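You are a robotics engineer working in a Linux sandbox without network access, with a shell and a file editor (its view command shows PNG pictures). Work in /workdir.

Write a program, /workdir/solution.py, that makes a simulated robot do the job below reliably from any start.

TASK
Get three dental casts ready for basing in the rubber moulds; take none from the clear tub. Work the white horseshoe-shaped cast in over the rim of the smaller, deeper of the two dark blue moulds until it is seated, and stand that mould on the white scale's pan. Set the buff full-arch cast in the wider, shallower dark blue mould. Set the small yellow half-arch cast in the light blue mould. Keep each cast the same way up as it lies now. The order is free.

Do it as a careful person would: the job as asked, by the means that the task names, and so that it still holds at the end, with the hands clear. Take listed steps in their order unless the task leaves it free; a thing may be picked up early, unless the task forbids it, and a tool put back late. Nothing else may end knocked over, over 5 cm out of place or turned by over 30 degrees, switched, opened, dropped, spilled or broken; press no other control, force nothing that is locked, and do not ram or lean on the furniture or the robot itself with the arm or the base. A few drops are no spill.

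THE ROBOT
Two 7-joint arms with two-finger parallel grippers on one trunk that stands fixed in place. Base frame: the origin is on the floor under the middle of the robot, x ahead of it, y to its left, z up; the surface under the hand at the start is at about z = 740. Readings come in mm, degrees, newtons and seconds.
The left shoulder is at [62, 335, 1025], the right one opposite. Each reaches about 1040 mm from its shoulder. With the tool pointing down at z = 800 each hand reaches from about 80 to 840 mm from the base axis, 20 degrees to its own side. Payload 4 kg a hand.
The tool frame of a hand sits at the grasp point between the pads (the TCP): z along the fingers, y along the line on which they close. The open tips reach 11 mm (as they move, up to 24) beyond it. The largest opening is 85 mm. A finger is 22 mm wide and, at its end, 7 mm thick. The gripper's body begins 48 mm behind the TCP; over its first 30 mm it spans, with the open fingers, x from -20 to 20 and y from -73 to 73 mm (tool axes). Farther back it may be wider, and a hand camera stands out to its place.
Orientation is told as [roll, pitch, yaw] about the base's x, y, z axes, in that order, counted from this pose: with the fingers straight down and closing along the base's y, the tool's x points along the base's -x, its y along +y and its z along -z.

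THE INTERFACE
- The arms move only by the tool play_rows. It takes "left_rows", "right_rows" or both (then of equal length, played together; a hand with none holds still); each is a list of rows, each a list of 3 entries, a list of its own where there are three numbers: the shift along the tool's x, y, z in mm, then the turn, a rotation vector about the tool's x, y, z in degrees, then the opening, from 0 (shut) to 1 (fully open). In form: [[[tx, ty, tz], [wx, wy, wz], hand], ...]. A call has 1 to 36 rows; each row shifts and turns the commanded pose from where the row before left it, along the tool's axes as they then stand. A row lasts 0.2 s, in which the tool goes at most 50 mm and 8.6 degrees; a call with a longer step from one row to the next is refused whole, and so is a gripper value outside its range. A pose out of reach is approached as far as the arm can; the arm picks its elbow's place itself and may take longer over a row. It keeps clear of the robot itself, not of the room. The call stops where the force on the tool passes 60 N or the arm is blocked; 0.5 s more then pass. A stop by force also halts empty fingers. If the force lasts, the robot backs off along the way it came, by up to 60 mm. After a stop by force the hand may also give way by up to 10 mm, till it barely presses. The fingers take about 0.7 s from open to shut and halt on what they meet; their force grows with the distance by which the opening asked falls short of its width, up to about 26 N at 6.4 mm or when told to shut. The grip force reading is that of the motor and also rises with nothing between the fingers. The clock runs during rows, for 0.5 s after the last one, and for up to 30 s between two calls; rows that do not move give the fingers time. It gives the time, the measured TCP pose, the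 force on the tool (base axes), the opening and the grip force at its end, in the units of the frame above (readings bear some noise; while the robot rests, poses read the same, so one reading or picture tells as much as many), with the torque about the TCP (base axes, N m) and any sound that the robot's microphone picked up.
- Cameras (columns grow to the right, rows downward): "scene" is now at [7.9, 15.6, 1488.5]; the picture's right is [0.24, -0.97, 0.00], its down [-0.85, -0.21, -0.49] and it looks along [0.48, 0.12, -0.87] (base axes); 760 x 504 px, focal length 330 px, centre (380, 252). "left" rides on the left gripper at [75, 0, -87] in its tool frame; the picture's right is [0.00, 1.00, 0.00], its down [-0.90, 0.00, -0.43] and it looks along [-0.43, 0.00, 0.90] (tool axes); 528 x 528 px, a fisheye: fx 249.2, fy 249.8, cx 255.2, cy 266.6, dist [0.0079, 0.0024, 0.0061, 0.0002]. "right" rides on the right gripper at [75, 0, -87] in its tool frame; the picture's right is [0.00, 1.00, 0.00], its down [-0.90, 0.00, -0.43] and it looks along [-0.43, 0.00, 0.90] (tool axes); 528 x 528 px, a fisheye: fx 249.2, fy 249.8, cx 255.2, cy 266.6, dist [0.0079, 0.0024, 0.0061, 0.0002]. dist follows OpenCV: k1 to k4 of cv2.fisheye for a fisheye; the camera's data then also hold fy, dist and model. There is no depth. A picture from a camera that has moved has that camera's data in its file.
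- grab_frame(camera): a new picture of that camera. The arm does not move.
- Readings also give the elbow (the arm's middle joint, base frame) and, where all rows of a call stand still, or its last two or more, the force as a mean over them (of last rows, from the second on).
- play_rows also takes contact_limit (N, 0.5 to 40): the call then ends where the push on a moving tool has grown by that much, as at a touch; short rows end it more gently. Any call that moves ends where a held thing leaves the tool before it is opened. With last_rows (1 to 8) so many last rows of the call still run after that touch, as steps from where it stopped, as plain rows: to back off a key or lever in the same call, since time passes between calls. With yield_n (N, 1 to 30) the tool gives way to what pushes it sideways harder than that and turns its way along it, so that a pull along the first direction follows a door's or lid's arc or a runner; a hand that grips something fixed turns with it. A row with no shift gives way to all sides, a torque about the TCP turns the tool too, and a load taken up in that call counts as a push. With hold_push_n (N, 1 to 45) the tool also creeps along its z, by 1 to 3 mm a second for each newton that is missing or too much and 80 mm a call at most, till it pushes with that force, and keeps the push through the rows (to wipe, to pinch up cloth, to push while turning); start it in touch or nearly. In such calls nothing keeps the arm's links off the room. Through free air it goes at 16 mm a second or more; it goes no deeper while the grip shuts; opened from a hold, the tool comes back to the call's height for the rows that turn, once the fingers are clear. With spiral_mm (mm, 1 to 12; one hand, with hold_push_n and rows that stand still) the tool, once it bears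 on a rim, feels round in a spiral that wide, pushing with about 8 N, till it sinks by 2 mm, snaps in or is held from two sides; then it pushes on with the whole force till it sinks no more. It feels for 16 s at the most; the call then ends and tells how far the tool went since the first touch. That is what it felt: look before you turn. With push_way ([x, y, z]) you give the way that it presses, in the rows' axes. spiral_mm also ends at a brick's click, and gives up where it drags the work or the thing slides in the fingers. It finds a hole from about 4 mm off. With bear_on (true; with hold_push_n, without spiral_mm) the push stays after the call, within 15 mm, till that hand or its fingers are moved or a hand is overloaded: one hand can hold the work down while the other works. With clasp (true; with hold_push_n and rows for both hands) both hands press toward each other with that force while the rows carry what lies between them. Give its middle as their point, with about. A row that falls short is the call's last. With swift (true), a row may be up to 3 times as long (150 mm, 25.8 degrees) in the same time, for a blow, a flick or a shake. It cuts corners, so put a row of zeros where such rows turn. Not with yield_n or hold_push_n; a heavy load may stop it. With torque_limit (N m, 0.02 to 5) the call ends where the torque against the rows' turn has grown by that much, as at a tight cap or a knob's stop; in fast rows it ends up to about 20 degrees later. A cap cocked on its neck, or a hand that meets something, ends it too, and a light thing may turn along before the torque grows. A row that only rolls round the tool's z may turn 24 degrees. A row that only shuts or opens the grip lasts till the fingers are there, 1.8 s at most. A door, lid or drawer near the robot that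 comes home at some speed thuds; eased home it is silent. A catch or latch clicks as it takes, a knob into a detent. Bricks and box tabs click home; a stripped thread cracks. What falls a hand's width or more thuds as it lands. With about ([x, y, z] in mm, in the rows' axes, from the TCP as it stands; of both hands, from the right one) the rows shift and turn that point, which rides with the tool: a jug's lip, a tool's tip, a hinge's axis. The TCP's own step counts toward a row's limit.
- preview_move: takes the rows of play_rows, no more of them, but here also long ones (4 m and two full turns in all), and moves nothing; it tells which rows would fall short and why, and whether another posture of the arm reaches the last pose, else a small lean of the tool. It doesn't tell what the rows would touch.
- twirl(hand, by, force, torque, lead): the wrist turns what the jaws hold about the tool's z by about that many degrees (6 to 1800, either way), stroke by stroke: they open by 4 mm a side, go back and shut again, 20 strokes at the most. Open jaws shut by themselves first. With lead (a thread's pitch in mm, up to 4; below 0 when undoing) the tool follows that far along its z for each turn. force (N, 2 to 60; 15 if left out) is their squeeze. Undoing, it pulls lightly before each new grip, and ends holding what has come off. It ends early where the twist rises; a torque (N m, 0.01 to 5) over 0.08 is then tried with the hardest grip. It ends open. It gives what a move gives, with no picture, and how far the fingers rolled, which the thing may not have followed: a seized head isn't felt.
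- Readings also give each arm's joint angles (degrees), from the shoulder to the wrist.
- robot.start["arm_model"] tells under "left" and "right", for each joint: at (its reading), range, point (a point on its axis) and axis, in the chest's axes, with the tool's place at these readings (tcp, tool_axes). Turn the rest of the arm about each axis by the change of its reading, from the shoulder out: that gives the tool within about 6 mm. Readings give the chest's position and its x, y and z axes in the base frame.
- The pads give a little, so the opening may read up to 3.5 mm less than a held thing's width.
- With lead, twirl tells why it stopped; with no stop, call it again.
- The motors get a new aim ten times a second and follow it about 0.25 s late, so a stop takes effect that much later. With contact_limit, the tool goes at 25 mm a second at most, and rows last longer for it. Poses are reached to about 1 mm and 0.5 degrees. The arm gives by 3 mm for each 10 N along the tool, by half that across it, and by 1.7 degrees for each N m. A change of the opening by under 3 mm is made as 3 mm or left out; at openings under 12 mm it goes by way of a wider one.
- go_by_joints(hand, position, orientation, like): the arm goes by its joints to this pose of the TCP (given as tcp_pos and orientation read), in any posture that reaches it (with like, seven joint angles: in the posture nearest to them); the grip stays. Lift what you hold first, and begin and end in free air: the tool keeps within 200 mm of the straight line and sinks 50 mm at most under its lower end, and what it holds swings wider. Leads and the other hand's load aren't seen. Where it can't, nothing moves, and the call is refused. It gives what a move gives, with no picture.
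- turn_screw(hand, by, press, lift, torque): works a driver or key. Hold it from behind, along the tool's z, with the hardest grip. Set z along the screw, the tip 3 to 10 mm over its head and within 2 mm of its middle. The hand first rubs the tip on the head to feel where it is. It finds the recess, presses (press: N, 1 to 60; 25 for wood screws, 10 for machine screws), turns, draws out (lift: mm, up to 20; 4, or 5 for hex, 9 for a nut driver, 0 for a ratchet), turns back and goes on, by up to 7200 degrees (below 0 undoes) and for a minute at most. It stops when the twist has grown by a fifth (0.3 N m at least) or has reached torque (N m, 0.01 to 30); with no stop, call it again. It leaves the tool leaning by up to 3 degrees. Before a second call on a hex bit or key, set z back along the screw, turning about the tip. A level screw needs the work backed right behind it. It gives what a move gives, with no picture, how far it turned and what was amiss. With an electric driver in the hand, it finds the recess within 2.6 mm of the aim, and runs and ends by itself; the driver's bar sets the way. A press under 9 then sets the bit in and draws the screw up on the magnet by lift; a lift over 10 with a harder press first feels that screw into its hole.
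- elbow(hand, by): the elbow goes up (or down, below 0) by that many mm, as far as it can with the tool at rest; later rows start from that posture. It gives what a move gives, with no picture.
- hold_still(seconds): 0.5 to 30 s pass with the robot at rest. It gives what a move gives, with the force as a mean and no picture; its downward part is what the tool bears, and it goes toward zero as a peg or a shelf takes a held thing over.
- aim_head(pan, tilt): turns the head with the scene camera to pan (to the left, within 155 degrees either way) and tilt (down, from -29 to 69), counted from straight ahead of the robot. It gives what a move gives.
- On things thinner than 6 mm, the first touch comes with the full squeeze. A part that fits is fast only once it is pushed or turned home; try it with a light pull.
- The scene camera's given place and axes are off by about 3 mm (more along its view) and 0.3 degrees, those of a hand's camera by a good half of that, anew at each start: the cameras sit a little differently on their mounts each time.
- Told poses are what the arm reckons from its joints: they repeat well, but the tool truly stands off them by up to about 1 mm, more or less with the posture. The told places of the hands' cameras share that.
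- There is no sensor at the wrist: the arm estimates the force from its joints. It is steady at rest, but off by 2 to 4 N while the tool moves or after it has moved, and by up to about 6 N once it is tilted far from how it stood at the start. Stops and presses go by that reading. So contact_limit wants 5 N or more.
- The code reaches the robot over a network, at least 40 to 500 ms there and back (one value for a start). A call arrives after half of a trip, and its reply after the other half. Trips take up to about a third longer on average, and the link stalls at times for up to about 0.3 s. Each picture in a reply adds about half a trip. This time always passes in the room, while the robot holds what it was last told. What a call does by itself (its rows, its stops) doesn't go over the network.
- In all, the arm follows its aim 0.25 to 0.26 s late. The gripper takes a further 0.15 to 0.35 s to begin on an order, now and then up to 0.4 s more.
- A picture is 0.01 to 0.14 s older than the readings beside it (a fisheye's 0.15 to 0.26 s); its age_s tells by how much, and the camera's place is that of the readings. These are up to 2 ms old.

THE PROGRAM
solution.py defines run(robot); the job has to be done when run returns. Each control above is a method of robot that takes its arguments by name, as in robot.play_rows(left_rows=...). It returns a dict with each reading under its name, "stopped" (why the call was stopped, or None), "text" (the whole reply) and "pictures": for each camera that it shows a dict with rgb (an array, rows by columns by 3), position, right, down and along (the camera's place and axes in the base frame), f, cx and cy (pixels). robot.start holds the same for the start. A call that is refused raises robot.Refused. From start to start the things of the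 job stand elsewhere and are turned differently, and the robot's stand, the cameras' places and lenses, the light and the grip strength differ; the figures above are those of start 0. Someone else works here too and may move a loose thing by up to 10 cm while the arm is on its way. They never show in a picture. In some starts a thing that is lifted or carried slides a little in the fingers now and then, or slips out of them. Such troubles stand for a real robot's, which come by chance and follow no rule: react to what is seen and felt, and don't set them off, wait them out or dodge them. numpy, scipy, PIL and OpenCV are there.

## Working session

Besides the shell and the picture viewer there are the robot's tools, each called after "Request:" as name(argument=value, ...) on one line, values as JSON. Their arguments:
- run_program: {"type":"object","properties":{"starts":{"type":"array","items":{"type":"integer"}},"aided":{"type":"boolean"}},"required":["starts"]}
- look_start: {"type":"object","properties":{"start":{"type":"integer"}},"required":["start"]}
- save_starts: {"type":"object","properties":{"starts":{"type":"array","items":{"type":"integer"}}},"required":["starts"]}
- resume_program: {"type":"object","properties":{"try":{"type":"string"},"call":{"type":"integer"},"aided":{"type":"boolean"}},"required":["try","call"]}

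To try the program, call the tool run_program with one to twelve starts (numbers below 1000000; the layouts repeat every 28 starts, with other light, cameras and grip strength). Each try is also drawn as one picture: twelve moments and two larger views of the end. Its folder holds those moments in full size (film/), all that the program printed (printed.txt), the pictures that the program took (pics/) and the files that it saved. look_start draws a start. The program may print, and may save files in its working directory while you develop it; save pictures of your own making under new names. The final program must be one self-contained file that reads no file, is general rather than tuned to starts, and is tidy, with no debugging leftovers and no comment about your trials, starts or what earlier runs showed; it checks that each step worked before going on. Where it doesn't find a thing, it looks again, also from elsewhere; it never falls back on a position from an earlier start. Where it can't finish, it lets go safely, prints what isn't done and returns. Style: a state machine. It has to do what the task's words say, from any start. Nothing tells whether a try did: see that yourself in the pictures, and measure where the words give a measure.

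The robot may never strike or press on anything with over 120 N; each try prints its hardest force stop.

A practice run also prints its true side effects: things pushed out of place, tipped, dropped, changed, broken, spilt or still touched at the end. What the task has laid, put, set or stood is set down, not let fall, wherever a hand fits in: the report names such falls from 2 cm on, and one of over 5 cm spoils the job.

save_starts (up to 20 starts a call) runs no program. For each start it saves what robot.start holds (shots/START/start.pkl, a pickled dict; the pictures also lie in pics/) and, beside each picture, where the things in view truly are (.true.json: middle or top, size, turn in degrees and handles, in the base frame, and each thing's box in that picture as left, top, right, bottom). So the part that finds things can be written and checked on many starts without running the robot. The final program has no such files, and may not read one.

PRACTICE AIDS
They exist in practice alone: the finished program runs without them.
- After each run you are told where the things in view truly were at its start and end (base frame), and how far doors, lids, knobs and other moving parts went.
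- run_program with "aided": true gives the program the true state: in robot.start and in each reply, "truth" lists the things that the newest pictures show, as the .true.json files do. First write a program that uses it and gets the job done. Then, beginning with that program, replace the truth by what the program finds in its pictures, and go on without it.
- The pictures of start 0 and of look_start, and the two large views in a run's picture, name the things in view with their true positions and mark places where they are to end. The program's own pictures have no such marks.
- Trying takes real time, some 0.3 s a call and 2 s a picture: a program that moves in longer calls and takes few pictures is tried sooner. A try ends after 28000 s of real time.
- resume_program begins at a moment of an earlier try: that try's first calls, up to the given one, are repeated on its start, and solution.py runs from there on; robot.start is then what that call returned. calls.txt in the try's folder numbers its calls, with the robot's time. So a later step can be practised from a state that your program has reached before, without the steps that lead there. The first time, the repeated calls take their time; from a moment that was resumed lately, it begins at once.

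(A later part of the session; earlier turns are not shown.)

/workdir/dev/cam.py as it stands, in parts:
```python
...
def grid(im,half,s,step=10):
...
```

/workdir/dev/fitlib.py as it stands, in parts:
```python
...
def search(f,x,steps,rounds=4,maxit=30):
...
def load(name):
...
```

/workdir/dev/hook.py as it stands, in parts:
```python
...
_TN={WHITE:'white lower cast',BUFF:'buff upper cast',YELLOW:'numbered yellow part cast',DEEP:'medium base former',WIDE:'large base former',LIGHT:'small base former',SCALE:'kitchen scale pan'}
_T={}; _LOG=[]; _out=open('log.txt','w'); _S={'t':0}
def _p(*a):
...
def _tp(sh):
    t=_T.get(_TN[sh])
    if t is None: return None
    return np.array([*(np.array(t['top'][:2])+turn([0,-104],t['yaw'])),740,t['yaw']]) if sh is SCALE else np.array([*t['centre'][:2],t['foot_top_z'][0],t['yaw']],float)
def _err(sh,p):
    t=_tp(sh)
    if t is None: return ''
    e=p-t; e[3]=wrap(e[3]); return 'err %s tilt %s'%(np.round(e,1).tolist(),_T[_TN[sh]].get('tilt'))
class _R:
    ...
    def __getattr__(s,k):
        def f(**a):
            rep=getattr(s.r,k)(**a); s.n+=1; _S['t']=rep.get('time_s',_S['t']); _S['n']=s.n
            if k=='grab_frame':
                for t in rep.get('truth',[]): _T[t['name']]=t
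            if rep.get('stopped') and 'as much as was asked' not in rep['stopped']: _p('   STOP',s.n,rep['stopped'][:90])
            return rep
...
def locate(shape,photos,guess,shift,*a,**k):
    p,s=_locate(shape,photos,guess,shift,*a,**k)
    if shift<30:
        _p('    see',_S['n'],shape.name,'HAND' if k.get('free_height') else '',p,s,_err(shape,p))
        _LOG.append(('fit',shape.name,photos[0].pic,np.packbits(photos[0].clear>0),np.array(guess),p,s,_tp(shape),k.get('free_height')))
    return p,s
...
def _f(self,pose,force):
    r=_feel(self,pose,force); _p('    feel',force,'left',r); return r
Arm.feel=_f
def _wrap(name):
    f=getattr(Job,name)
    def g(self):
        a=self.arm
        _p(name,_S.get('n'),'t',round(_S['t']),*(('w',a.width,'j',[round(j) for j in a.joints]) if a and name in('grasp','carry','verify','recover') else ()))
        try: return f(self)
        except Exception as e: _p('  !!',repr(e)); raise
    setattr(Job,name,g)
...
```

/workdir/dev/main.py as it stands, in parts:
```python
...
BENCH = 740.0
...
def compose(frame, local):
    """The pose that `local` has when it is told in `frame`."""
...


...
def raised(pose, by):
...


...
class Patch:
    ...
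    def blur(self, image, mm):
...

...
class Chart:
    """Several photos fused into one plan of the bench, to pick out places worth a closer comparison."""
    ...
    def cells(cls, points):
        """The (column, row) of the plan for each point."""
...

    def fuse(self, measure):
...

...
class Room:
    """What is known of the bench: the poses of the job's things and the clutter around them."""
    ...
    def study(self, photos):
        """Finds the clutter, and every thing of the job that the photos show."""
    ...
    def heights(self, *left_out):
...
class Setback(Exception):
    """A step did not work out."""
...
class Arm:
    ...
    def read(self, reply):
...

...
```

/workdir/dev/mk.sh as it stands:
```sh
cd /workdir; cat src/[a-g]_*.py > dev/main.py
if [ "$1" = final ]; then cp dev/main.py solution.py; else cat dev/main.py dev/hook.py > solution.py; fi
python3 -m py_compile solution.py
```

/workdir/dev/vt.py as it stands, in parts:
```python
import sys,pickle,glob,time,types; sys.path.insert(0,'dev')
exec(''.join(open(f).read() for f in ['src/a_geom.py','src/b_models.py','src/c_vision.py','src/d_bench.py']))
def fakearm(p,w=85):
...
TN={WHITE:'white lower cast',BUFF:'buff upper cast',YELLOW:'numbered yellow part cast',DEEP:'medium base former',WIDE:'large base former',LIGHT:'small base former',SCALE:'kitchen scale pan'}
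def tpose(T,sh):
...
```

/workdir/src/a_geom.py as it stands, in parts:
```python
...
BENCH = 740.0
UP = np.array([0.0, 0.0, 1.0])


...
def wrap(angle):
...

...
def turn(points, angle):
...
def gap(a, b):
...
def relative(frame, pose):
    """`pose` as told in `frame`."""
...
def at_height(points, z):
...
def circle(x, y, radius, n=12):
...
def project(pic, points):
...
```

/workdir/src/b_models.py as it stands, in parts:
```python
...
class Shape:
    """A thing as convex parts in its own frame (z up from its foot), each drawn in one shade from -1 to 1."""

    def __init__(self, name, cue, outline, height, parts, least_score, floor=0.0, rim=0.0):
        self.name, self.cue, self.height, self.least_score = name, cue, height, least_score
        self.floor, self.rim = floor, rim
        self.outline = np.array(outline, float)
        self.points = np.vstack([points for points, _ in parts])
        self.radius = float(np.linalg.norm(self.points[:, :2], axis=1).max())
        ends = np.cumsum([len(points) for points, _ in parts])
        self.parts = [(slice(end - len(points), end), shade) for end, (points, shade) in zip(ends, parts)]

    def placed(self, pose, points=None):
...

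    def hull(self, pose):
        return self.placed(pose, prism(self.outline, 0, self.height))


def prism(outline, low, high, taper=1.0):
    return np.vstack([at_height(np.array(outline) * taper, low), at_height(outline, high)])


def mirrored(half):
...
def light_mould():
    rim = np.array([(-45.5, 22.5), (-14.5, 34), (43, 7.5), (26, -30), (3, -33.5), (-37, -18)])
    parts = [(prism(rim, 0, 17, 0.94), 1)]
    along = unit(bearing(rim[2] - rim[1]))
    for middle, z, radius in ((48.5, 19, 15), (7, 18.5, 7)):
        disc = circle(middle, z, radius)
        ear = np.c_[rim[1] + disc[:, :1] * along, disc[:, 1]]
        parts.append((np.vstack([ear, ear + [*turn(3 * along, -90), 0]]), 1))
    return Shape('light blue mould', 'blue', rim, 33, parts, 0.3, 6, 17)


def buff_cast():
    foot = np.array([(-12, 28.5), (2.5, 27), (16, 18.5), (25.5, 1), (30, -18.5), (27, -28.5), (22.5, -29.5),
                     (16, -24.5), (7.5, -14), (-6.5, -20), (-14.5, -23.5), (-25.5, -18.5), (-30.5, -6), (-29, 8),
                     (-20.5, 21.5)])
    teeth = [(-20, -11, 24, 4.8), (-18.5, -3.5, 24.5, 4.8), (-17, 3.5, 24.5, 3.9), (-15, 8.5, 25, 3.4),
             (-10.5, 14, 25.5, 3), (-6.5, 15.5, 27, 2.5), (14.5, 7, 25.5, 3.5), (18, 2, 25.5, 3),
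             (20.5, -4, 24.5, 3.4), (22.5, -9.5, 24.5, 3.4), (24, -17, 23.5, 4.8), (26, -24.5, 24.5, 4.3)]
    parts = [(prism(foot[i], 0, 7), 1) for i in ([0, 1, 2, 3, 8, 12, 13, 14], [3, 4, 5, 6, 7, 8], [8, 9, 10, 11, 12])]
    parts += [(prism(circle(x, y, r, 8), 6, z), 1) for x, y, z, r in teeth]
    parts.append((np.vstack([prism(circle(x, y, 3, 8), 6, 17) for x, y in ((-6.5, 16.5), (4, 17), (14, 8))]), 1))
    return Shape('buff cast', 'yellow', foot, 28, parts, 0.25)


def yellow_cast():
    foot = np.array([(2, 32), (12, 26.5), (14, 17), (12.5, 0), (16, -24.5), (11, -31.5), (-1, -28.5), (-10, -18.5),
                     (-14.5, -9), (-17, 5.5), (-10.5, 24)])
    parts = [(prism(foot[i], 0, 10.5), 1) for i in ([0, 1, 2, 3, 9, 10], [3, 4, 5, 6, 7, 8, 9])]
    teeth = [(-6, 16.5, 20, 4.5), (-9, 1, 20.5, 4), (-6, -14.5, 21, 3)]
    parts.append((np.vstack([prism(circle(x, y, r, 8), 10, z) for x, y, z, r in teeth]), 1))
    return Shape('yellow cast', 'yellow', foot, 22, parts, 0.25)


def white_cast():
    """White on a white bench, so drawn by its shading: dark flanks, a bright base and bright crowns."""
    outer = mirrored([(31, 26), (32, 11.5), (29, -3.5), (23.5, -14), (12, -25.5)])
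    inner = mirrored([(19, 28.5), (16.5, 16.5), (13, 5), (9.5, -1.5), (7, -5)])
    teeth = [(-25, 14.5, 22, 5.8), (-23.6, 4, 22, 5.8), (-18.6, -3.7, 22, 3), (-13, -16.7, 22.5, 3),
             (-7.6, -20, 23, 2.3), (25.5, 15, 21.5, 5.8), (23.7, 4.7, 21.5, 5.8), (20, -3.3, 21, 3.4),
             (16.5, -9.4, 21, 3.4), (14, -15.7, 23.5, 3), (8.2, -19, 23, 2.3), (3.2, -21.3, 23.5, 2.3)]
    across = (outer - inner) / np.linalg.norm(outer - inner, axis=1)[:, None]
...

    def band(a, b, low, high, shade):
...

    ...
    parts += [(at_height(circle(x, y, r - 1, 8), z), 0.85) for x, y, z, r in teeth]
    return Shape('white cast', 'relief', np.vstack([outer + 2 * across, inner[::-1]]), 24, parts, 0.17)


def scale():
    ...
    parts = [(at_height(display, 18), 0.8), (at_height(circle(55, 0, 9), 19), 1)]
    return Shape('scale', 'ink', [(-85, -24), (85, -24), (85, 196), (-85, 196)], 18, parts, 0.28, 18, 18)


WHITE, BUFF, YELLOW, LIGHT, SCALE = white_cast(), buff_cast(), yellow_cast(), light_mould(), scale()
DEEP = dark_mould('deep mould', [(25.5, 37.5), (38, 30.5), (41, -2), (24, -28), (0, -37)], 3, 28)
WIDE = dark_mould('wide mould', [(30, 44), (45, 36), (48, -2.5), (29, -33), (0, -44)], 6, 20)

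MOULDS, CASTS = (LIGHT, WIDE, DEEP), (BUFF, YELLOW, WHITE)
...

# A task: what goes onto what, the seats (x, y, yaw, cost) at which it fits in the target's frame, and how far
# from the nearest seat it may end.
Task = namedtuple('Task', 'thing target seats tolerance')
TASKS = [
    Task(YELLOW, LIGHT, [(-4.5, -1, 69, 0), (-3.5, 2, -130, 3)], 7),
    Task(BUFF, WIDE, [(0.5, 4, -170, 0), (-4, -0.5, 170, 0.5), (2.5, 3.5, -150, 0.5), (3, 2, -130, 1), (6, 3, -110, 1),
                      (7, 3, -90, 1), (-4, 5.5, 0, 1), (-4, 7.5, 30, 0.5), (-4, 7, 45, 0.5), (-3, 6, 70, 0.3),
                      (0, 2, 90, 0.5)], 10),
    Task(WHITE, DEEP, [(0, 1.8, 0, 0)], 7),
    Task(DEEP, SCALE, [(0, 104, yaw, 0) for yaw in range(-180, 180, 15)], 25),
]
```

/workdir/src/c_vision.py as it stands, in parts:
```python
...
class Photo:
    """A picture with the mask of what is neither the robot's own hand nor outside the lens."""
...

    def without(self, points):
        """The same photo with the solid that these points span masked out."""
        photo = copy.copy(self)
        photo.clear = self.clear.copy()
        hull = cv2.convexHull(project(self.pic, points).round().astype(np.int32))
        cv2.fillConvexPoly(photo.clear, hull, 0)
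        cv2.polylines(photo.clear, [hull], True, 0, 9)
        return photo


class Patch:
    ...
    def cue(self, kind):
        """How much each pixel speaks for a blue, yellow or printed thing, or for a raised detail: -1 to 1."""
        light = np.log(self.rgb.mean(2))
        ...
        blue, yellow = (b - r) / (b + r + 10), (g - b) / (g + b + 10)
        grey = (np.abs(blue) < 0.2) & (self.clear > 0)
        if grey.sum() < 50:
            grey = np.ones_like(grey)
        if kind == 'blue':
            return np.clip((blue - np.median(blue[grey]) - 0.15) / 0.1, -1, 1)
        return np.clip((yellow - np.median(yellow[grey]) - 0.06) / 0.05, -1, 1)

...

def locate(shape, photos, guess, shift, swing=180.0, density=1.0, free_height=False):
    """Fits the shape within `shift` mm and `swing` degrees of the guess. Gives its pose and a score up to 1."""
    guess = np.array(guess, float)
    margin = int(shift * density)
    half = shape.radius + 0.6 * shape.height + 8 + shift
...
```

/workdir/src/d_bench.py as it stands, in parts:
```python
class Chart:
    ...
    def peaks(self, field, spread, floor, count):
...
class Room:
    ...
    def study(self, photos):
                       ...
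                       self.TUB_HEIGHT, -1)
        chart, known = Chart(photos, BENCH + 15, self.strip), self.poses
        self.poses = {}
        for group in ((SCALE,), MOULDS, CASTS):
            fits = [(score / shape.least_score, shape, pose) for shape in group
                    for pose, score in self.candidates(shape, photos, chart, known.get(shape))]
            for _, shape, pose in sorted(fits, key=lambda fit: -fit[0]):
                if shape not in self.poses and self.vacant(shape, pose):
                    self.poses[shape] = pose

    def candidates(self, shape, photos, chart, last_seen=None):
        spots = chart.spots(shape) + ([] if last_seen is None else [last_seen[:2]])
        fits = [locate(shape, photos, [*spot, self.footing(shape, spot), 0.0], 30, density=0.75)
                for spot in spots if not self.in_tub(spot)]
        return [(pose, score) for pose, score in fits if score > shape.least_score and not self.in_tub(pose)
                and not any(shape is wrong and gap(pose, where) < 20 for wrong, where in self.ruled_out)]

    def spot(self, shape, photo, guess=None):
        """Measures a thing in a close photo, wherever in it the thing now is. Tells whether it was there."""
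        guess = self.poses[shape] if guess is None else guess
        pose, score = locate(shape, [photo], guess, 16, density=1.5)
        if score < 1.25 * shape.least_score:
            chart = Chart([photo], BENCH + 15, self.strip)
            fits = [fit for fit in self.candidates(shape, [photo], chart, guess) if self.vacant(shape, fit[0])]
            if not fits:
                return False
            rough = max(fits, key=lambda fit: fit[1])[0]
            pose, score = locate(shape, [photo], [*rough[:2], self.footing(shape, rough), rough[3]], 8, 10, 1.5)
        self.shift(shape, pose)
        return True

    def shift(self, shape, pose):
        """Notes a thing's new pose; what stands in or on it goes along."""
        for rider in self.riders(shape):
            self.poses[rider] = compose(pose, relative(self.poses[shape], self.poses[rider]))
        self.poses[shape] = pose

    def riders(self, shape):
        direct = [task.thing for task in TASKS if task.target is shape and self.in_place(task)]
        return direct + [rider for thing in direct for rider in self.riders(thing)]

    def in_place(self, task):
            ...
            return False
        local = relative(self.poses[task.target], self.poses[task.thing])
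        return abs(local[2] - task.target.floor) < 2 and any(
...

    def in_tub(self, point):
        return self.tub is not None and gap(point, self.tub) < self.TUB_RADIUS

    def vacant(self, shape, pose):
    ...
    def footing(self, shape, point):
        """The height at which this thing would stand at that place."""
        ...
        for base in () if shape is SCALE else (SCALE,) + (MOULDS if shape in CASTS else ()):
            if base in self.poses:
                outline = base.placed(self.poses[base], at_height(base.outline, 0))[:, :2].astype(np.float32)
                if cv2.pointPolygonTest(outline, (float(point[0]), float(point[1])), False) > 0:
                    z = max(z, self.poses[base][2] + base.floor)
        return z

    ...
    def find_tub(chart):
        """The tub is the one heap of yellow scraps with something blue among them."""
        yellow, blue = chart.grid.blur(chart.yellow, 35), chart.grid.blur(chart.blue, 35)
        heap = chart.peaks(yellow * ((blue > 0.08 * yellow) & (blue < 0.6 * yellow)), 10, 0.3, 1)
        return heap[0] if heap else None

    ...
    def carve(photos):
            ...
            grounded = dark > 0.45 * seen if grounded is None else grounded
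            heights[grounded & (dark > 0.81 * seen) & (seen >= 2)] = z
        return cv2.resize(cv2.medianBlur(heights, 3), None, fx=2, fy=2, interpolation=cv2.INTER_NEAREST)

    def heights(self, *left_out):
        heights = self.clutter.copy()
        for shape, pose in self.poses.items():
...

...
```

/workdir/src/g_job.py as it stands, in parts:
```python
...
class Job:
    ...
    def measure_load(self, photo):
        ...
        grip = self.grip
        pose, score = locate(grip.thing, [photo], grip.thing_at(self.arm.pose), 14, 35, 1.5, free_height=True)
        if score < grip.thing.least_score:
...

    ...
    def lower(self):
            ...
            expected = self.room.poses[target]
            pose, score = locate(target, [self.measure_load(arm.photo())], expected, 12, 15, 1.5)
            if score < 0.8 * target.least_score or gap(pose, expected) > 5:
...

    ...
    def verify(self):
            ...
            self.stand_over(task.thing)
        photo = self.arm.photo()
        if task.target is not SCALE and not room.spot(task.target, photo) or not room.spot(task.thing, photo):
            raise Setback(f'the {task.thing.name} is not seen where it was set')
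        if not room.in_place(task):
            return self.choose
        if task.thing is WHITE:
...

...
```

View /workdir/view/a.png

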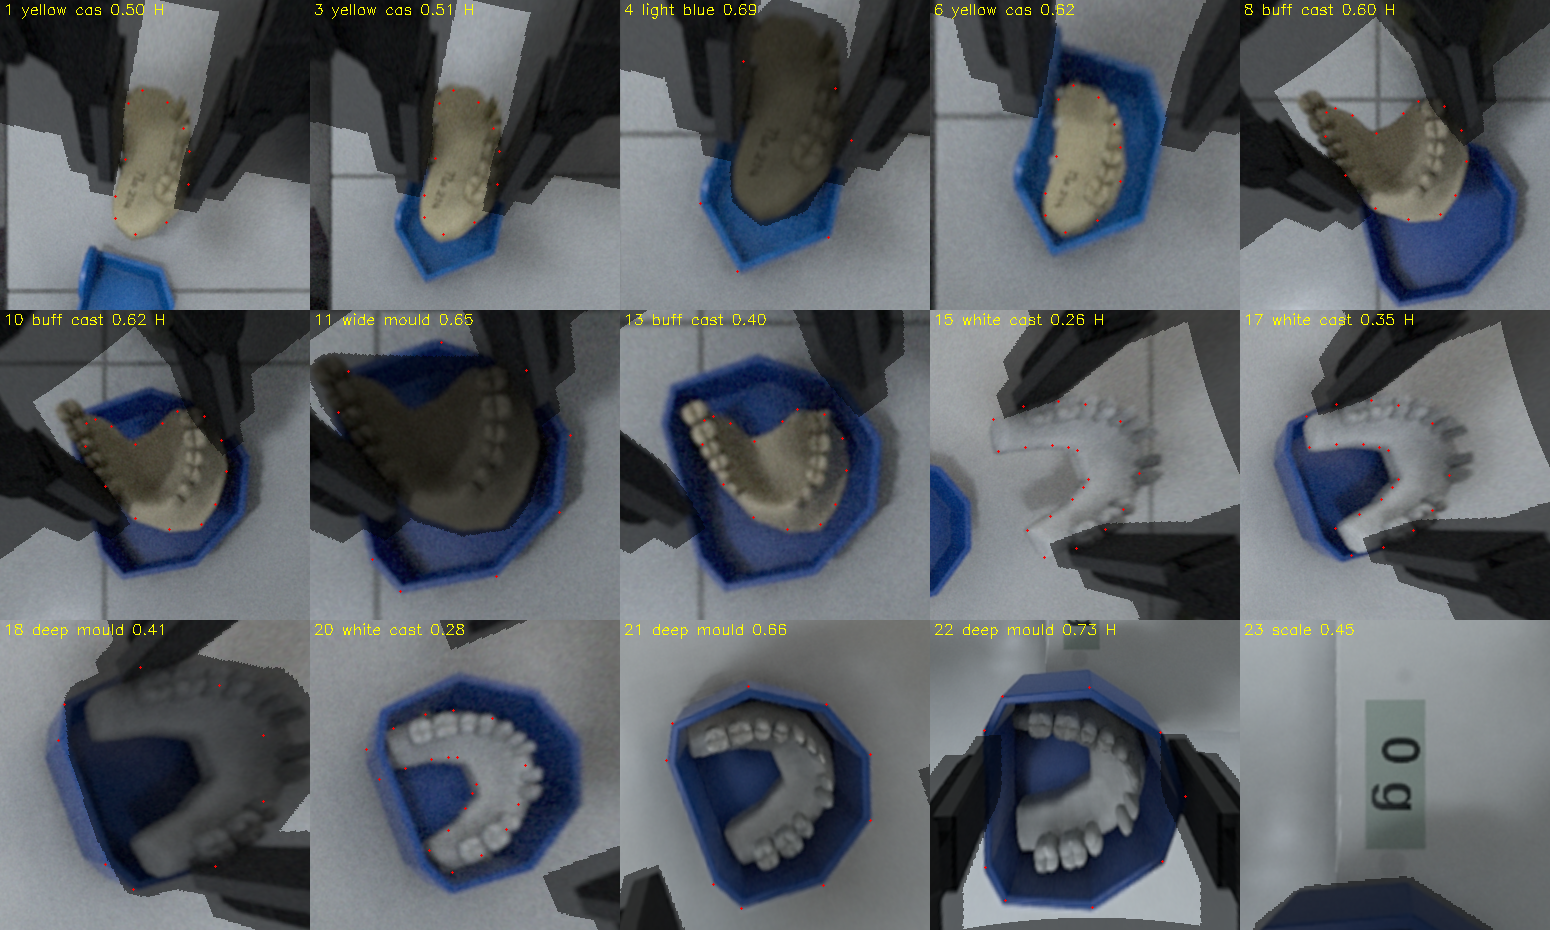

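```bash
cd /workdir && python3 - <<'E'
import re
def sub(f,a,b,n=1):
    s=open(f).read(); assert s.count(a)>=1,(f,a); s=s.replace(a,b) if n==0 else s.replace(a,b,n); open(f,'w').write(s)
sub('src/a_geom.py',"UP = np.array([0.0, 0.0, 1.0])\n","")
# models
sub('src/b_models.py',"""    def hull(self, pose):
        return self.placed(pose, prism(self.outline, 0, self.height))
""","""    def hull(self, pose):
        return self.placed(pose, prism(self.outline, 0, self.height))

    def depth(self, pose, point):
        \"\"\"How far inside the outline the point lies; below zero outside it.\"\"\"
        x, y = turn(np.asarray(point)[:2] - pose[:2], -pose[3])
        return cv2.pointPolygonTest(self.outline.astype(np.float32), (float(x), float(y)), True)
""")
sub('src/b_models.py',"parts, 0.3, 6, 17)","parts, 0.3, 4, 17)")
sub('src/b_models.py',"(0, -44)], 6, 20)","(0, -44)], 4, 20)")
sub('src/b_models.py',"""    return Shape('buff cast', 'yellow', foot, 28, parts, 0.25)""","""    return cast('buff cast', 'yellow', foot, 28, parts, 0.25, parts)""")
sub('src/b_models.py',"""    return Shape('yellow cast', 'yellow', foot, 22, parts, 0.25)""","""    return cast('yellow cast', 'yellow', foot, 22, parts, 0.25, parts)""")
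sub('src/b_models.py',"""    return Shape('white cast', 'relief', np.vstack([outer + 2 * across, inner[::-1]]), 24, parts, 0.17)""",
"""    solid = band(outer, inner, 0, 9, 1) + [(prism(circle(x, y, r, 8), 9, z), 1) for x, y, z, r in teeth]
    return cast('white cast', 'relief', np.vstack([outer + 2 * across, inner[::-1]]), 24, parts, 0.17, solid)""")
sub('src/b_models.py',"""def buff_cast():""","""def cast(name, cue, outline, height, parts, least_score, solid):
    \"\"\"A cast, with the pale silhouette that it shows inside a mould.\"\"\"
    shape = Shape(name, cue, outline, height, parts, least_score)
    shape.silhouette = Shape(name, 'pale', outline, height, solid, 0.25)
    return shape


def buff_cast():""")
sub('src/b_models.py',"""        self.floor, self.rim = floor, rim
""","""        self.floor, self.rim, self.yaws, self.silhouette = floor, rim, yaws, None
""")
sub('src/b_models.py',"least_score, floor=0.0, rim=0.0):","least_score, floor=0.0, rim=0.0, yaws=(0.0, 180.0)):")
sub('src/b_models.py',"""    \"\"\"Known by its display, which is the origin, and its tare button.\"\"\"""","""    \"\"\"Known by its tare button and by its display, which is the origin and lies on the robot's side.\"\"\"""")
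sub('src/b_models.py',"18, parts, 0.28, 18, 18)","18, parts, 0.28, 18, 18, (-90, 70))")
# vision
sub('src/c_vision.py',"""    def without(self, points):
        \"\"\"The same photo with the solid that these points span masked out.\"\"\"
        photo = copy.copy(self)
        photo.clear = self.clear.copy()
        hull = cv2.convexHull(project(self.pic, points).round().astype(np.int32))
        cv2.fillConvexPoly(photo.clear, hull, 0)
        cv2.polylines(photo.clear, [hull], True, 0, 9)
        return photo
""","""    def cover(self, points):
        hull = cv2.convexHull(project(self.pic, points).clip(-2000, 3000).round().astype(np.int32))
        return cv2.fillConvexPoly(np.zeros_like(self.clear), hull, 255)

    def masked(self, mask):
        photo = copy.copy(self)
        photo.clear = self.clear & mask
        return photo

    def within(self, points):
        \"\"\"The same photo with only the solid that these points span left clear.\"\"\"
        return self.masked(self.cover(points))

    def without(self, points):
        \"\"\"The same photo with the solid that these points span masked out.\"\"\"
        return self.masked(~cv2.dilate(self.cover(points), np.ones((9, 9), np.uint8)))
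""")
sub('src/c_vision.py',"""        grey = (np.abs(blue) < 0.2) & (self.clear > 0)
        if grey.sum() < 50:
            grey = np.ones_like(grey)
        if kind == 'blue':
            return np.clip((blue - np.median(blue[grey]) - 0.15) / 0.1, -1, 1)
""","""        if kind == 'pale':
            return np.clip((0.2 - blue) / 0.15, -1, 1)
        grey = (np.abs(blue) < 0.2) & (self.clear > 0)
        if grey.sum() < 50:
            grey = np.ones_like(grey)
        if kind == 'blue':
            return np.clip((blue - np.median(blue[grey]) - 0.15) / 0.1, -1, 1)
""")
sub('src/c_vision.py',"speaks for a blue, yellow or printed thing, or for a raised detail: -1 to 1.","speaks for a blue, yellow, pale or printed thing, or for a raised detail: -1 to 1.")
sub('src/c_vision.py',"""def locate(shape, photos, guess, shift, swing=180.0, density=1.0, free_height=False):
    \"\"\"Fits the shape within `shift` mm and `swing` degrees of the guess. Gives its pose and a score up to 1.\"\"\"
    guess = np.array(guess, float)
""","""def locate(shape, photos, guess, shift, swing=None, density=1.5, free_height=False):
    \"\"\"Fits the shape within `shift` mm and `swing` degrees of the guess. Gives its pose and a score up to 1.\"\"\"
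    guess = np.array(guess, float)
    if swing is None:
        guess[3], swing = shape.yaws
""")
E
cat > dev/t5.py <<'E'
import sys,pickle; exec(open('dev/vt.py').read())
SH={s.name:s for s in TN}
def ph(pic,cl):
    p=Photo(pic); p.clear=(np.unpackbits(cl)[:p.clear.size].reshape(p.clear.shape)*255).astype(np.uint8); return p
def inside(task,mp,photos,dens):
    m=task.target; rim=m.placed(mp,at_height(m.outline*0.97,m.rim))
    return locate(task.thing.silhouette,[p.within(rim) for p in photos],[*mp[:2],mp[2]+m.floor,0],14,density=dens)
for run in sys.argv[1:]:
  L=pickle.load(open(run+'/log.pkl','rb'))
  for i,l in enumerate(L):
    if l[0]=='survey':
        P=[ph(*x) for x in l[1]]; T=l[2]
        for task in TASKS[:3]:
            mp=locate(task.target,P,tpose(T,task.target),8,10,1)[0]
            p,s=inside(task,mp,P,1.0); t=tpose(T,task.thing); e=relative(mp,p)-relative(tpose(T,task.target),t); e[3]=wrap(e[3])
            print('survey',task.thing.name,'%.2f'%s,e.round(1) if gap(t,mp)<30 else 'empty')
    elif SH[l[1]] in CASTS and not l[8] and L[i-1][0]=='fit' and L[i-1][2] is l[2]:
        task=[t for t in TASKS if t.thing is SH[l[1]]][0]; mp=L[i-1][5]
        p,s=inside(task,mp,[ph(l[2],l[3])],1.5); e=relative(mp,p)-relative(L[i-1][7],l[7]); e[3]=wrap(e[3]); print('close',l[1],'%.2f'%s,e.round(1), 'depth',round(min(task.target.depth(mp,q) for q in task.thing.hull(p)),1))
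E
python3 dev/t5.py runs/010_start0 runs/010_start2
```

```text
survey yellow cast 0.03 empty
survey buff cast 0.03 empty
survey white cast 0.02 empty
close yellow cast 0.57 [ 0.4 -0.1  0.  -4.6] depth 5.9
close buff cast 0.50 [-0.9  0.4  0.   7.4] depth 10.7
close white cast 0.45 [ 0.3 -5.   0.  -0.2] depth 2.7
survey yellow cast 0.45 [-0.2  0.3  0.   0.1]
survey buff cast 0.38 [-0.5 -0.8  0.   5.6]
survey white cast 0.33 [-1.9  0.3  0.  -1.3]
survey yellow cast 0.46 [-0.6  1.6  0.   0.1]
survey buff cast 0.41 [ 0.9 -0.1  0.   1.9]
survey white cast 0.36 [-3.4  0.1  0.  -0.9]
close yellow cast 0.55 [ 0.6 -0.4  0.  -3.7] depth 6.5
survey yellow cast 0.44 [0.1 0.6 0.  0.2]
survey buff cast 0.38 [0.5 0.  0.  2.6]
survey white cast 0.34 [-1.4 -1.   0.   0.2]
survey yellow cast 0.47 [-0.4  0.8  0.  -0.7]
survey buff cast 0.39 [-0.3 -1.2  0.   7.1]
survey white cast 0.35 [-1.8  0.6  0.  -0.9]
survey yellow cast 0.58 [-0.7  1.5  0.   0.1]
survey buff cast 0.46 [0.5 0.3 0.  1.1]
survey white cast 0.36 [-2.6  0.1  0.   0.6]
survey yellow cast 0.05 empty
survey buff cast 0.02 empty
survey white cast 0.01 empty
close yellow cast 0.64 [-0.9  1.   0.   1.7] depth 7.2
survey yellow cast 0.26 [-3.   0.   0.  -3.4]
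survey buff cast 0.02 empty
survey white cast 0.04 empty
close buff cast 0.56 [ 0.1 -0.5  0.   1.7] depth 11.0
close white cast 0.43 [-0.4 -4.2  0.  -0.2] depth 3.5
survey yellow cast 0.41 [-1.1  1.5  0.   2.1]
survey buff cast 0.52 [ 0.5 -0.5  0.   0.1]
survey white cast 0.20 [-0.2 -1.   0.  -1.3]
```

```bash
cd /workdir && sed -i 's/m.outline\*0.97/m.outline*0.86/' dev/t5.py && python3 dev/t5.py runs/010_start0 runs/010_start2 | awk '{printf "%s | ", $0} NR%3==0 {print ""}'; cat > dev/t6.py <<'E'
import sys,pickle; exec(open('dev/vt.py').read())
def ph(pic,cl):
    p=Photo(pic); p.clear=(np.unpackbits(cl)[:p.clear.size].reshape(p.clear.shape)*255).astype(np.uint8); return p
L=[l for l in pickle.load(open(sys.argv[1]+'/log.pkl','rb')) if l[0]=='survey'][int(sys.argv[2])]
P=[ph(*x) for x in L[1]]; r=Room(); r.study(P); c=Chart(P,BENCH+40,r.strip)
rgb=np.dstack([c.fuse(lambda p:p.rgb[...,k]/np.percentile(p.rgb[p.clear>0],80)*170) for k in (2,1,0)]).clip(0,255).astype(np.uint8)
y,b=c.grid.blur(c.yellow,35),c.grid.blur(c.blue,35)
f=np.dstack([c.blue,c.yellow,c.yellow]).clip(0,1)*255
h=cv2.applyColorMap((r.heights().clip(0,140)*1.8).astype(np.uint8),cv2.COLORMAP_JET)
if r.tub is not None: cv2.circle(rgb,Chart.cells(r.tub).tolist(),44,(0,0,255),1)
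cv2.imwrite('view/a.png',np.hstack([rgb,f.astype(np.uint8),h])[::-1]); print(r.tub,r.strip)
E
python3 dev/t6.py runs/010_start2 2
```

```text
survey yellow cast 0.00 empty | survey buff cast 0.02 empty | survey white cast 0.01 empty | 
close yellow cast 0.51 [ 3.  -0.1  0.   3.6] depth 4.9 | close buff cast 0.51 [-0.7  0.4  0.   6.3] depth 10.9 | close white cast 0.49 [ 0.2 -2.7  0.   0.6] depth 4.7 | 
survey yellow cast 0.45 [-0.2  0.1  0.   0.1] | survey buff cast 0.41 [-0.  -0.6  0.   4.9] | survey white cast 0.34 [-1.4 -0.   0.  -0.6] | 
survey yellow cast 0.44 [0.1 1.3 0.  0.8] | survey buff cast 0.42 [ 0.9 -0.1  0.   1.9] | survey white cast 0.38 [-3.1  0.   0.  -0.2] | 
close yellow cast 0.51 [ 3.1 -0.8  0.   3.4] depth 5.6 | survey yellow cast 0.42 [0.2 0.4 0.  1. ] | survey buff cast 0.40 [0.9 0.6 0.  1.5] | 
survey white cast 0.39 [-1.5 -0.7  0.  -0.2] | survey yellow cast 0.47 [-0.4  0.8  0.   0.1] | survey buff cast 0.41 [-0.1 -1.   0.   5.6] | 
survey white cast 0.37 [-1.  -0.   0.   0.2] | survey yellow cast 0.55 [0.2 1.2 0.  0.5] | survey buff cast 0.47 [0.3 0.2 0.  0.7] | 
survey white cast 0.38 [-2.3 -0.   0.   1.3] | survey yellow cast 0.06 empty | survey buff cast 0.01 empty | 
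survey white cast 0.00 empty | close yellow cast 0.64 [-1.2  1.   0.   1.7] depth 7.3 | survey yellow cast 0.23 [-3.1 -0.4  0.  -5.3] | 
survey buff cast 0.03 empty | survey white cast 0.05 empty | close buff cast 0.57 [ 0.2 -0.8  0.   2.1] depth 11.5 | 
close white cast 0.48 [-0.6 -1.6  0.  -0.5] depth 5.1 | survey yellow cast 0.42 [-1.5  1.7  0.   2.1] | survey buff cast 0.53 [ 0.6 -0.8  0.   0.1] | 
survey white cast 0.22 [-0.  -0.5  0.  -2.1] | [840. 638.] slice(np.int32(89), np.int32(377), None)
```

View /workdir/view/a.png

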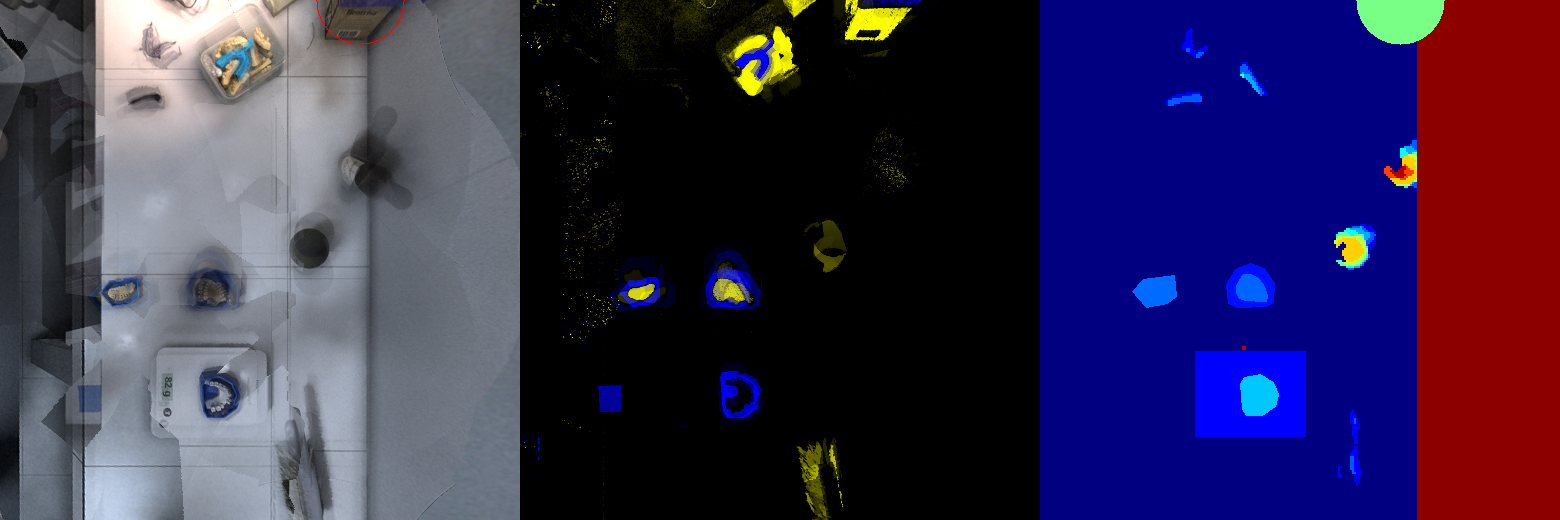

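```bash
cd /workdir && grep -h -o '{[^{}]*scale pan[^{}]*}' -z shots/0/pics/000_scene.true.json | tr -d ' \n'; echo; python3 - <<'E'
import json
t=json.load(open('/workdir/shots/0/pics/000_scene.true.json'))
for x in t if isinstance(t,list) else t['things']:
    if 'scale' in x['name']: print(x)
E
cat > dev/ed.py <<'E'
def sub(f,a,b,n=1):
    s=open(f).read(); assert s.count(a)>=1,(f,a); s=s.replace(a,b) if n==0 else s.replace(a,b,n); open(f,'w').write(s)
def between(f,a,b,new):
    s=open(f).read(); i=s.index(a); j=s.index(b,i) if b else len(s); open(f,'w').write(s[:i]+new+s[j:])
E
```

```text
{"name":"kitchenscalepan","top":[558.0,-200.0,758.0],"size":[146.0,140.0],"yaw":-90.0}
{'name': 'kitchen scale pan', 'top': [558.0, -200.0, 758.0], 'size': [146.0, 140.0], 'yaw': -90.0}
```

```bash
cd /workdir && python3 - <<'E'
exec(open('dev/ed.py').read())
B='src/b_models.py'; D='src/d_bench.py'; C='src/c_vision.py'; G='src/g_job.py'
between(B,"    def __init__(self, name, cue","        self.points =",'''    def __init__(self, name, cue, outline, height, parts, least_score, floor=0.0, rim=0.0):
        self.name, self.cue, self.height, self.least_score = name, cue, height, least_score
        self.floor, self.rim = floor, rim
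        self.outline = np.array(outline, float)
        self.bed = 0.96 * self.outline      # what is set in or on it has to lie within this
        self.yaws = (0.0, 180.0)            # the middle of the yaws that it may have, and their spread
        self.silhouette = None              # how a cast shows inside a mould
''')
between(B,"    def depth(self","\n\ndef prism",'''    def spans(self, pose, polygon, points):
        """Whether all the points lie within that polygon of the thing at this pose."""
        local = turn(np.asarray(points)[:, :2] - pose[:2], -pose[3])
        return all(cv2.pointPolygonTest(polygon.astype(np.float32), point, False) > 0 for point in local.tolist())
''')
sub(B,'''    """A cast, with the pale silhouette that it shows inside a mould."""\n''','')
sub(B,"solid, 0.25)","solid, 0.13)")
sub(B,"""    return Shape('scale', 'ink', [(-85, -24), (85, -24), (85, 196), (-85, 196)], 18, parts, 0.28, 18, 18, (-90, 70))
""","""    shape = Shape('scale', 'ink', mirrored([(85, -24), (85, 196)]), 18, parts, 0.28, 18, 18)
    shape.bed, shape.yaws = mirrored([(70, 34), (70, 174)]), (-90.0, 70.0)
    return shape
""")
between(B,"# A task:","TASKS = [","""# A task: what goes onto what, and the seats (x, y, yaw, cost) at which it fits, in the target's frame.
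Task = namedtuple('Task', 'thing target seats')
""")
sub(B,"(-3.5, 2, -130, 3)], 7)","(-3.5, 2, -130, 3)])"); sub(B,"(0, 2, 90, 0.5)], 10)","(0, 2, 90, 0.5)])"); sub(B,"(0, 1.8, 0, 0)], 7)","(0, 1.8, 0, 0)])"); sub(B,"180, 15)], 25)","180, 15)])")
sub(C,"""        if kind == 'pale':
""","""        if kind == 'cyan':
            return np.clip(((g - r) / (g + r + 10) - 0.17) / 0.08, -1, 1)
        if kind == 'pale':
""")
sub(C,"speaks for a blue, yellow, pale or printed thing, or for a raised detail: -1 to 1.","speaks for a colour, for print or for a raised detail: -1 to 1.")
between(D,"        chart, known = Chart(photos","    def shift(self",'''        chart, known = Chart(photos, BENCH + 15, self.strip), self.poses
        seated = {task.thing: relative(known[task.target], known[task.thing]) for task in TASKS if self.in_place(task)}
        self.poses = {}
        for group in ((SCALE,), MOULDS, CASTS):
            for task in TASKS:
                if task.thing in group and task.target in MOULDS and task.target in self.poses:
                    if self.spot_inside(task, photos) and task.thing in seated:
                        self.poses[task.thing] = compose(self.poses[task.target], seated[task.thing])
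            fits = [(score / shape.least_score, shape, pose) for shape in group if shape not in self.poses
                    for pose, score in self.candidates(shape, photos, chart, known.get(shape))]
            for _, shape, pose in sorted(fits, key=lambda fit: -fit[0]):
                if shape not in self.poses and self.vacant(shape, pose):
                    self.poses[shape] = pose

    def candidates(self, shape, photos, chart, last_seen=None):
        spots = chart.spots(shape) + ([] if last_seen is None else [last_seen[:2]])
        fits = [locate(shape, photos, [*spot, self.footing(shape, spot), 0.0], 30, density=0.75)
                for spot in spots if not self.in_tub(spot)]
        return [(pose, score) for pose, score in fits if score > shape.least_score and not self.in_tub(pose)
                and not any(shape is wrong and gap(pose, where) < 20 for wrong, where in self.ruled_out)]

    def spot(self, shape, photo):
        """Measures a thing in a close photo, wherever in it the thing now is. Tells whether it was there."""
        guess = self.poses[shape]
        pose, score = locate(shape, [photo], guess, 16)
        if score < 1.25 * shape.least_score:
            chart = Chart([photo], BENCH + 15, self.strip)
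            fits = [fit for fit in self.candidates(shape, [photo], chart, guess) if self.vacant(shape, fit[0])]
            if not fits:
                return False
            rough = max(fits, key=lambda fit: fit[1])[0]
            pose, score = locate(shape, [photo], [*rough[:2], self.footing(shape, rough), rough[3]], 8, 10)
        self.shift(shape, pose)
        return True

    def spot_inside(self, task, photos):
        """Measures a cast against the blue of its mould. Tells whether it was there."""
        mould, frame = task.target, self.poses[task.target]
        mouth = mould.placed(frame, at_height(0.88 * mould.outline, mould.rim))
        pose, score = locate(task.thing.silhouette, [photo.within(mouth) for photo in photos],
                             raised(frame, mould.floor), 16)
        if score > task.thing.silhouette.least_score:
            self.poses[task.thing] = pose
        return score > task.thing.silhouette.least_score

''')
between(D,"        local = relative(self.poses[task.target]","\n    def in_tub",'''        pose, base = self.poses[task.thing], self.poses[task.target]
        level = abs(pose[2] - base[2] - task.target.floor) < 2
        return level and task.target.spans(base, task.target.bed, task.thing.hull(pose))
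''')
between(D,"            if base in self.poses:\n                outline","        return z",'''            if base in self.poses and base.spans(self.poses[base], base.outline, [point]):
                z = max(z, self.poses[base][2] + base.floor)
''')
between(D,'        """The tub is the one heap',"        return heap[0]",'''        """The tub is the one heap of yellow scraps with something light blue among them."""
        cyan = chart.fuse(lambda patch: patch.cue('cyan').clip(0, 1))
        yellow, cyan = chart.grid.blur(chart.yellow, 35), chart.grid.blur(cyan, 35)
        heap = chart.peaks(yellow * ((cyan > 0.08 * yellow) & (cyan < 0.8 * yellow)), 10, 0.25, 1)
''')
between(D,"            heights[grounded &","\n    def heights",'''            filled = cv2.medianBlur((grounded & (dark > 0.81 * seen) & (seen >= 2)).astype(np.uint8), 3)
            for contour in cv2.findContours(filled, cv2.RETR_EXTERNAL, cv2.CHAIN_APPROX_SIMPLE)[0]:
                if 6 < cv2.contourArea(contour):
                    cv2.fillPoly(heights, [cv2.convexHull(contour) if z > 42 else contour], z)
        return cv2.resize(heights, None, fx=2, fy=2, interpolation=cv2.INTER_NEAREST)
''')
sub(G,"14, 35, 1.5, free_height=True)","14, 35, free_height=True)"); sub(G,"expected, 12, 15, 1.5)","expected, 12, 15)")
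between(G,"        photo = self.arm.photo()\n        if task.target is not SCALE","        if not room.in_place(task):",'''        photo = self.arm.photo()
        inside = task.target in MOULDS and room.spot(task.target, photo) and room.spot_inside(task, [photo])
        if not inside and not room.spot(task.thing, photo):
            raise Setback(f'the {task.thing.name} is not seen where it was set')
''')
H='dev/hook.py'
sub(H,"    if shift<30:\n","    if shift<30 and len(photos)==1:\n")
sub(H,"    t=_T.get(_TN[sh])\n","    sh=[s for s in _TN if s.name==sh.name][0]; t=_T.get(_TN[sh])\n")
sub(H,"_T[_TN[sh]].get('tilt'))","_T[_TN[[s for s in _TN if s.name==sh.name][0]]].get('tilt'))")
sub(H,"            if k=='grab_frame':\n","            _S['rep']=rep\n            if k=='grab_frame':\n")
sub(H,"_p('    feel',force,'left',r)","_p('    feel',force,'left',r,'F',np.array(_S['rep'][self.side+'_ft_force']),'w',self.width,'touch' if _S['rep']['stopped'] else '')")
sub(H,"def _wrap(name):","""_so=Arm.set_opening
def _o(self,o):
    _so(self,o)
    if o==0: _p('    shut',self.width,_S['rep'][self.side+'_gripper_force'])
Arm.set_opening=_o
def _wrap(name):""")
E
sh dev/mk.sh && python3 dev/t6.py runs/010_start2 2 && cp view/a.png view/b.png && python3 dev/t6.py runs/010_start0 4 && python3 -c "
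import cv2,numpy as np; cv2.imwrite('view/a.png',np.vstack([cv2.imread('view/a.png'),cv2.imread('view/b.png')]))"
```

```text
[614. 522.] slice(np.int32(89), np.int32(377), None)
[610. 484.] slice(np.int32(90), np.int32(379), None)
```

View /workdir/view/a.png

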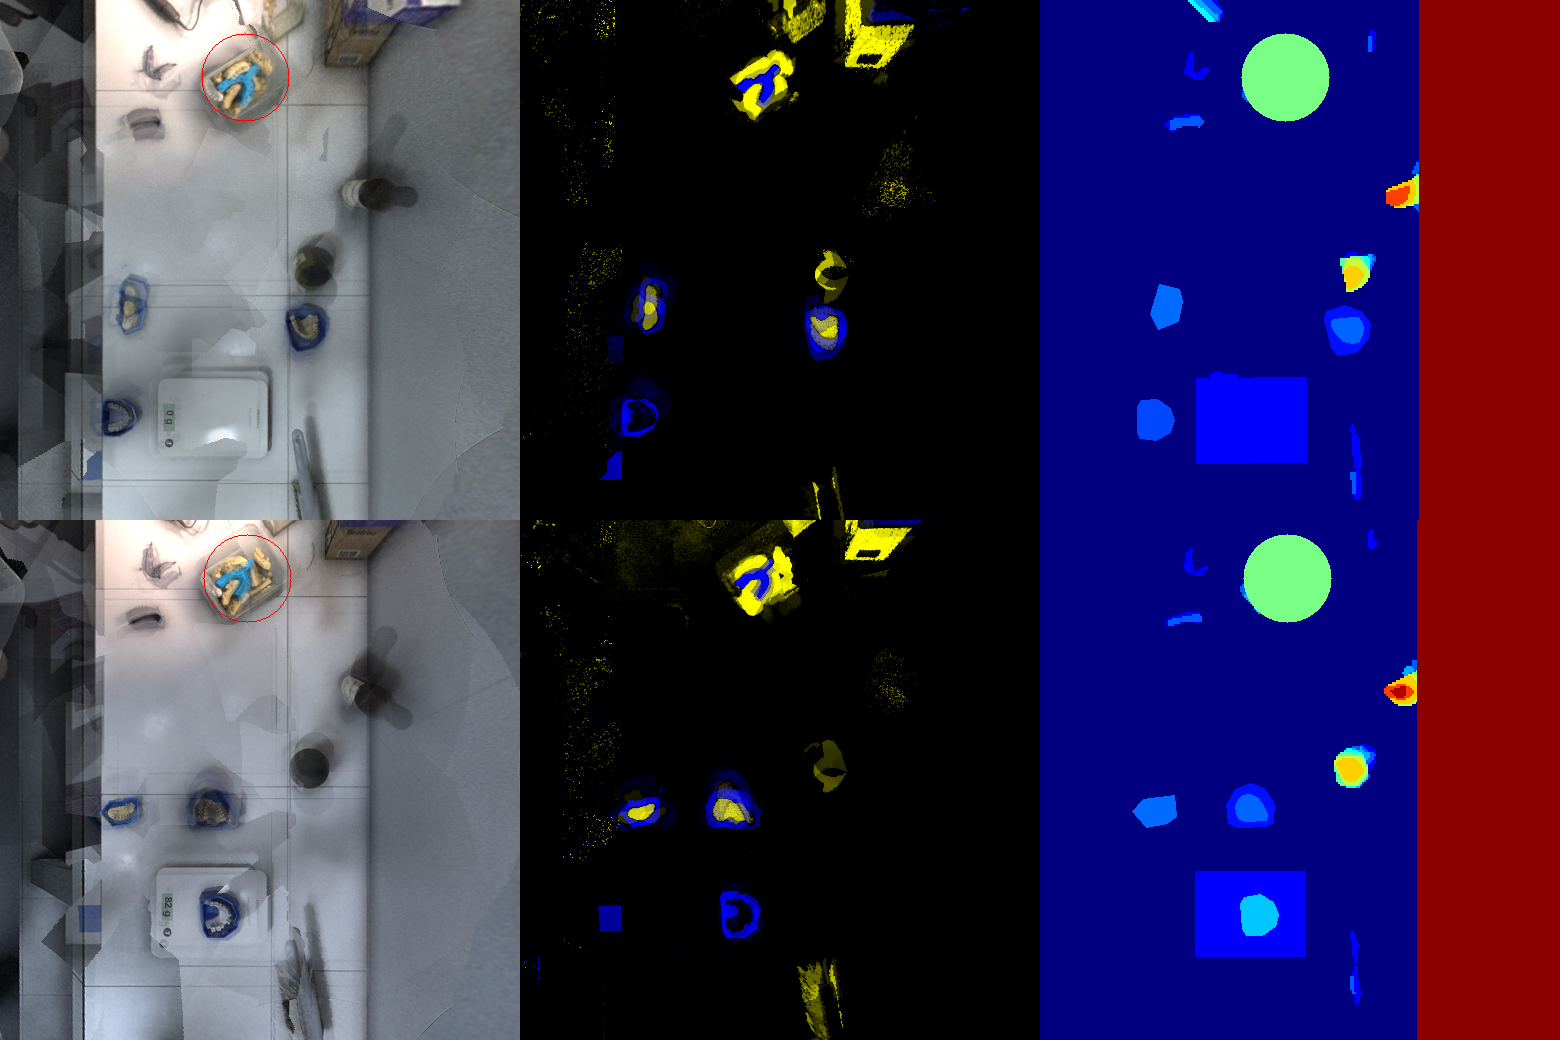

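```bash
cd /workdir && cat > dev/sum.py <<'E'
import sys,glob,re
# compact digest of logs
for d in sorted(sum((glob.glob('runs/'+a) for a in sys.argv[1:]),[]),key=lambda d:(d[:8],int(d.split('start')[1]))):
    print('==',d)
    for l in open(d+'/log.txt'):
        l=l.rstrip()
        m=re.search(r'\] (-?[\d.]+) err \[(.*)\] tilt (\S+)',l)
        if l.strip().startswith('see'):
            if m:
                e=[float(x) for x in m.group(2).split(',')]
                if abs(e[0])>5 or abs(e[1])>5 or abs(e[2])>6 or abs(e[3])>8 or float(m.group(1))<0.22 or m.group(3) not in ('None','0','1','2','3','4','5','6'): print(l)
            elif float(l.split()[-1])<0.22: print(l)
        elif 'plan' in l: print('  ',re.sub(r'plan \w+ \w+ | cpu.*| cast| mould','',l).strip())
        elif 'study' in l:
            v=re.findall(r':(\w+)',l)
            if any(x=='none' or int(x)>6 for x in v) or 'tub None' in l: print(l)
        elif 'feel' in l:
            f,left=int(l.split()[1]),float(l.split()[3])
            if (f==9 and left>1.5) or (f==7 and left>7) or (f>=10 and not 6<left<10): print(l)
        elif 'route' in l:
            if float(l.split()[2])>7: print(l)
        elif any(k in l for k in ('!!','finish')): print(l[:150])
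E
```

```text
(no output)
```

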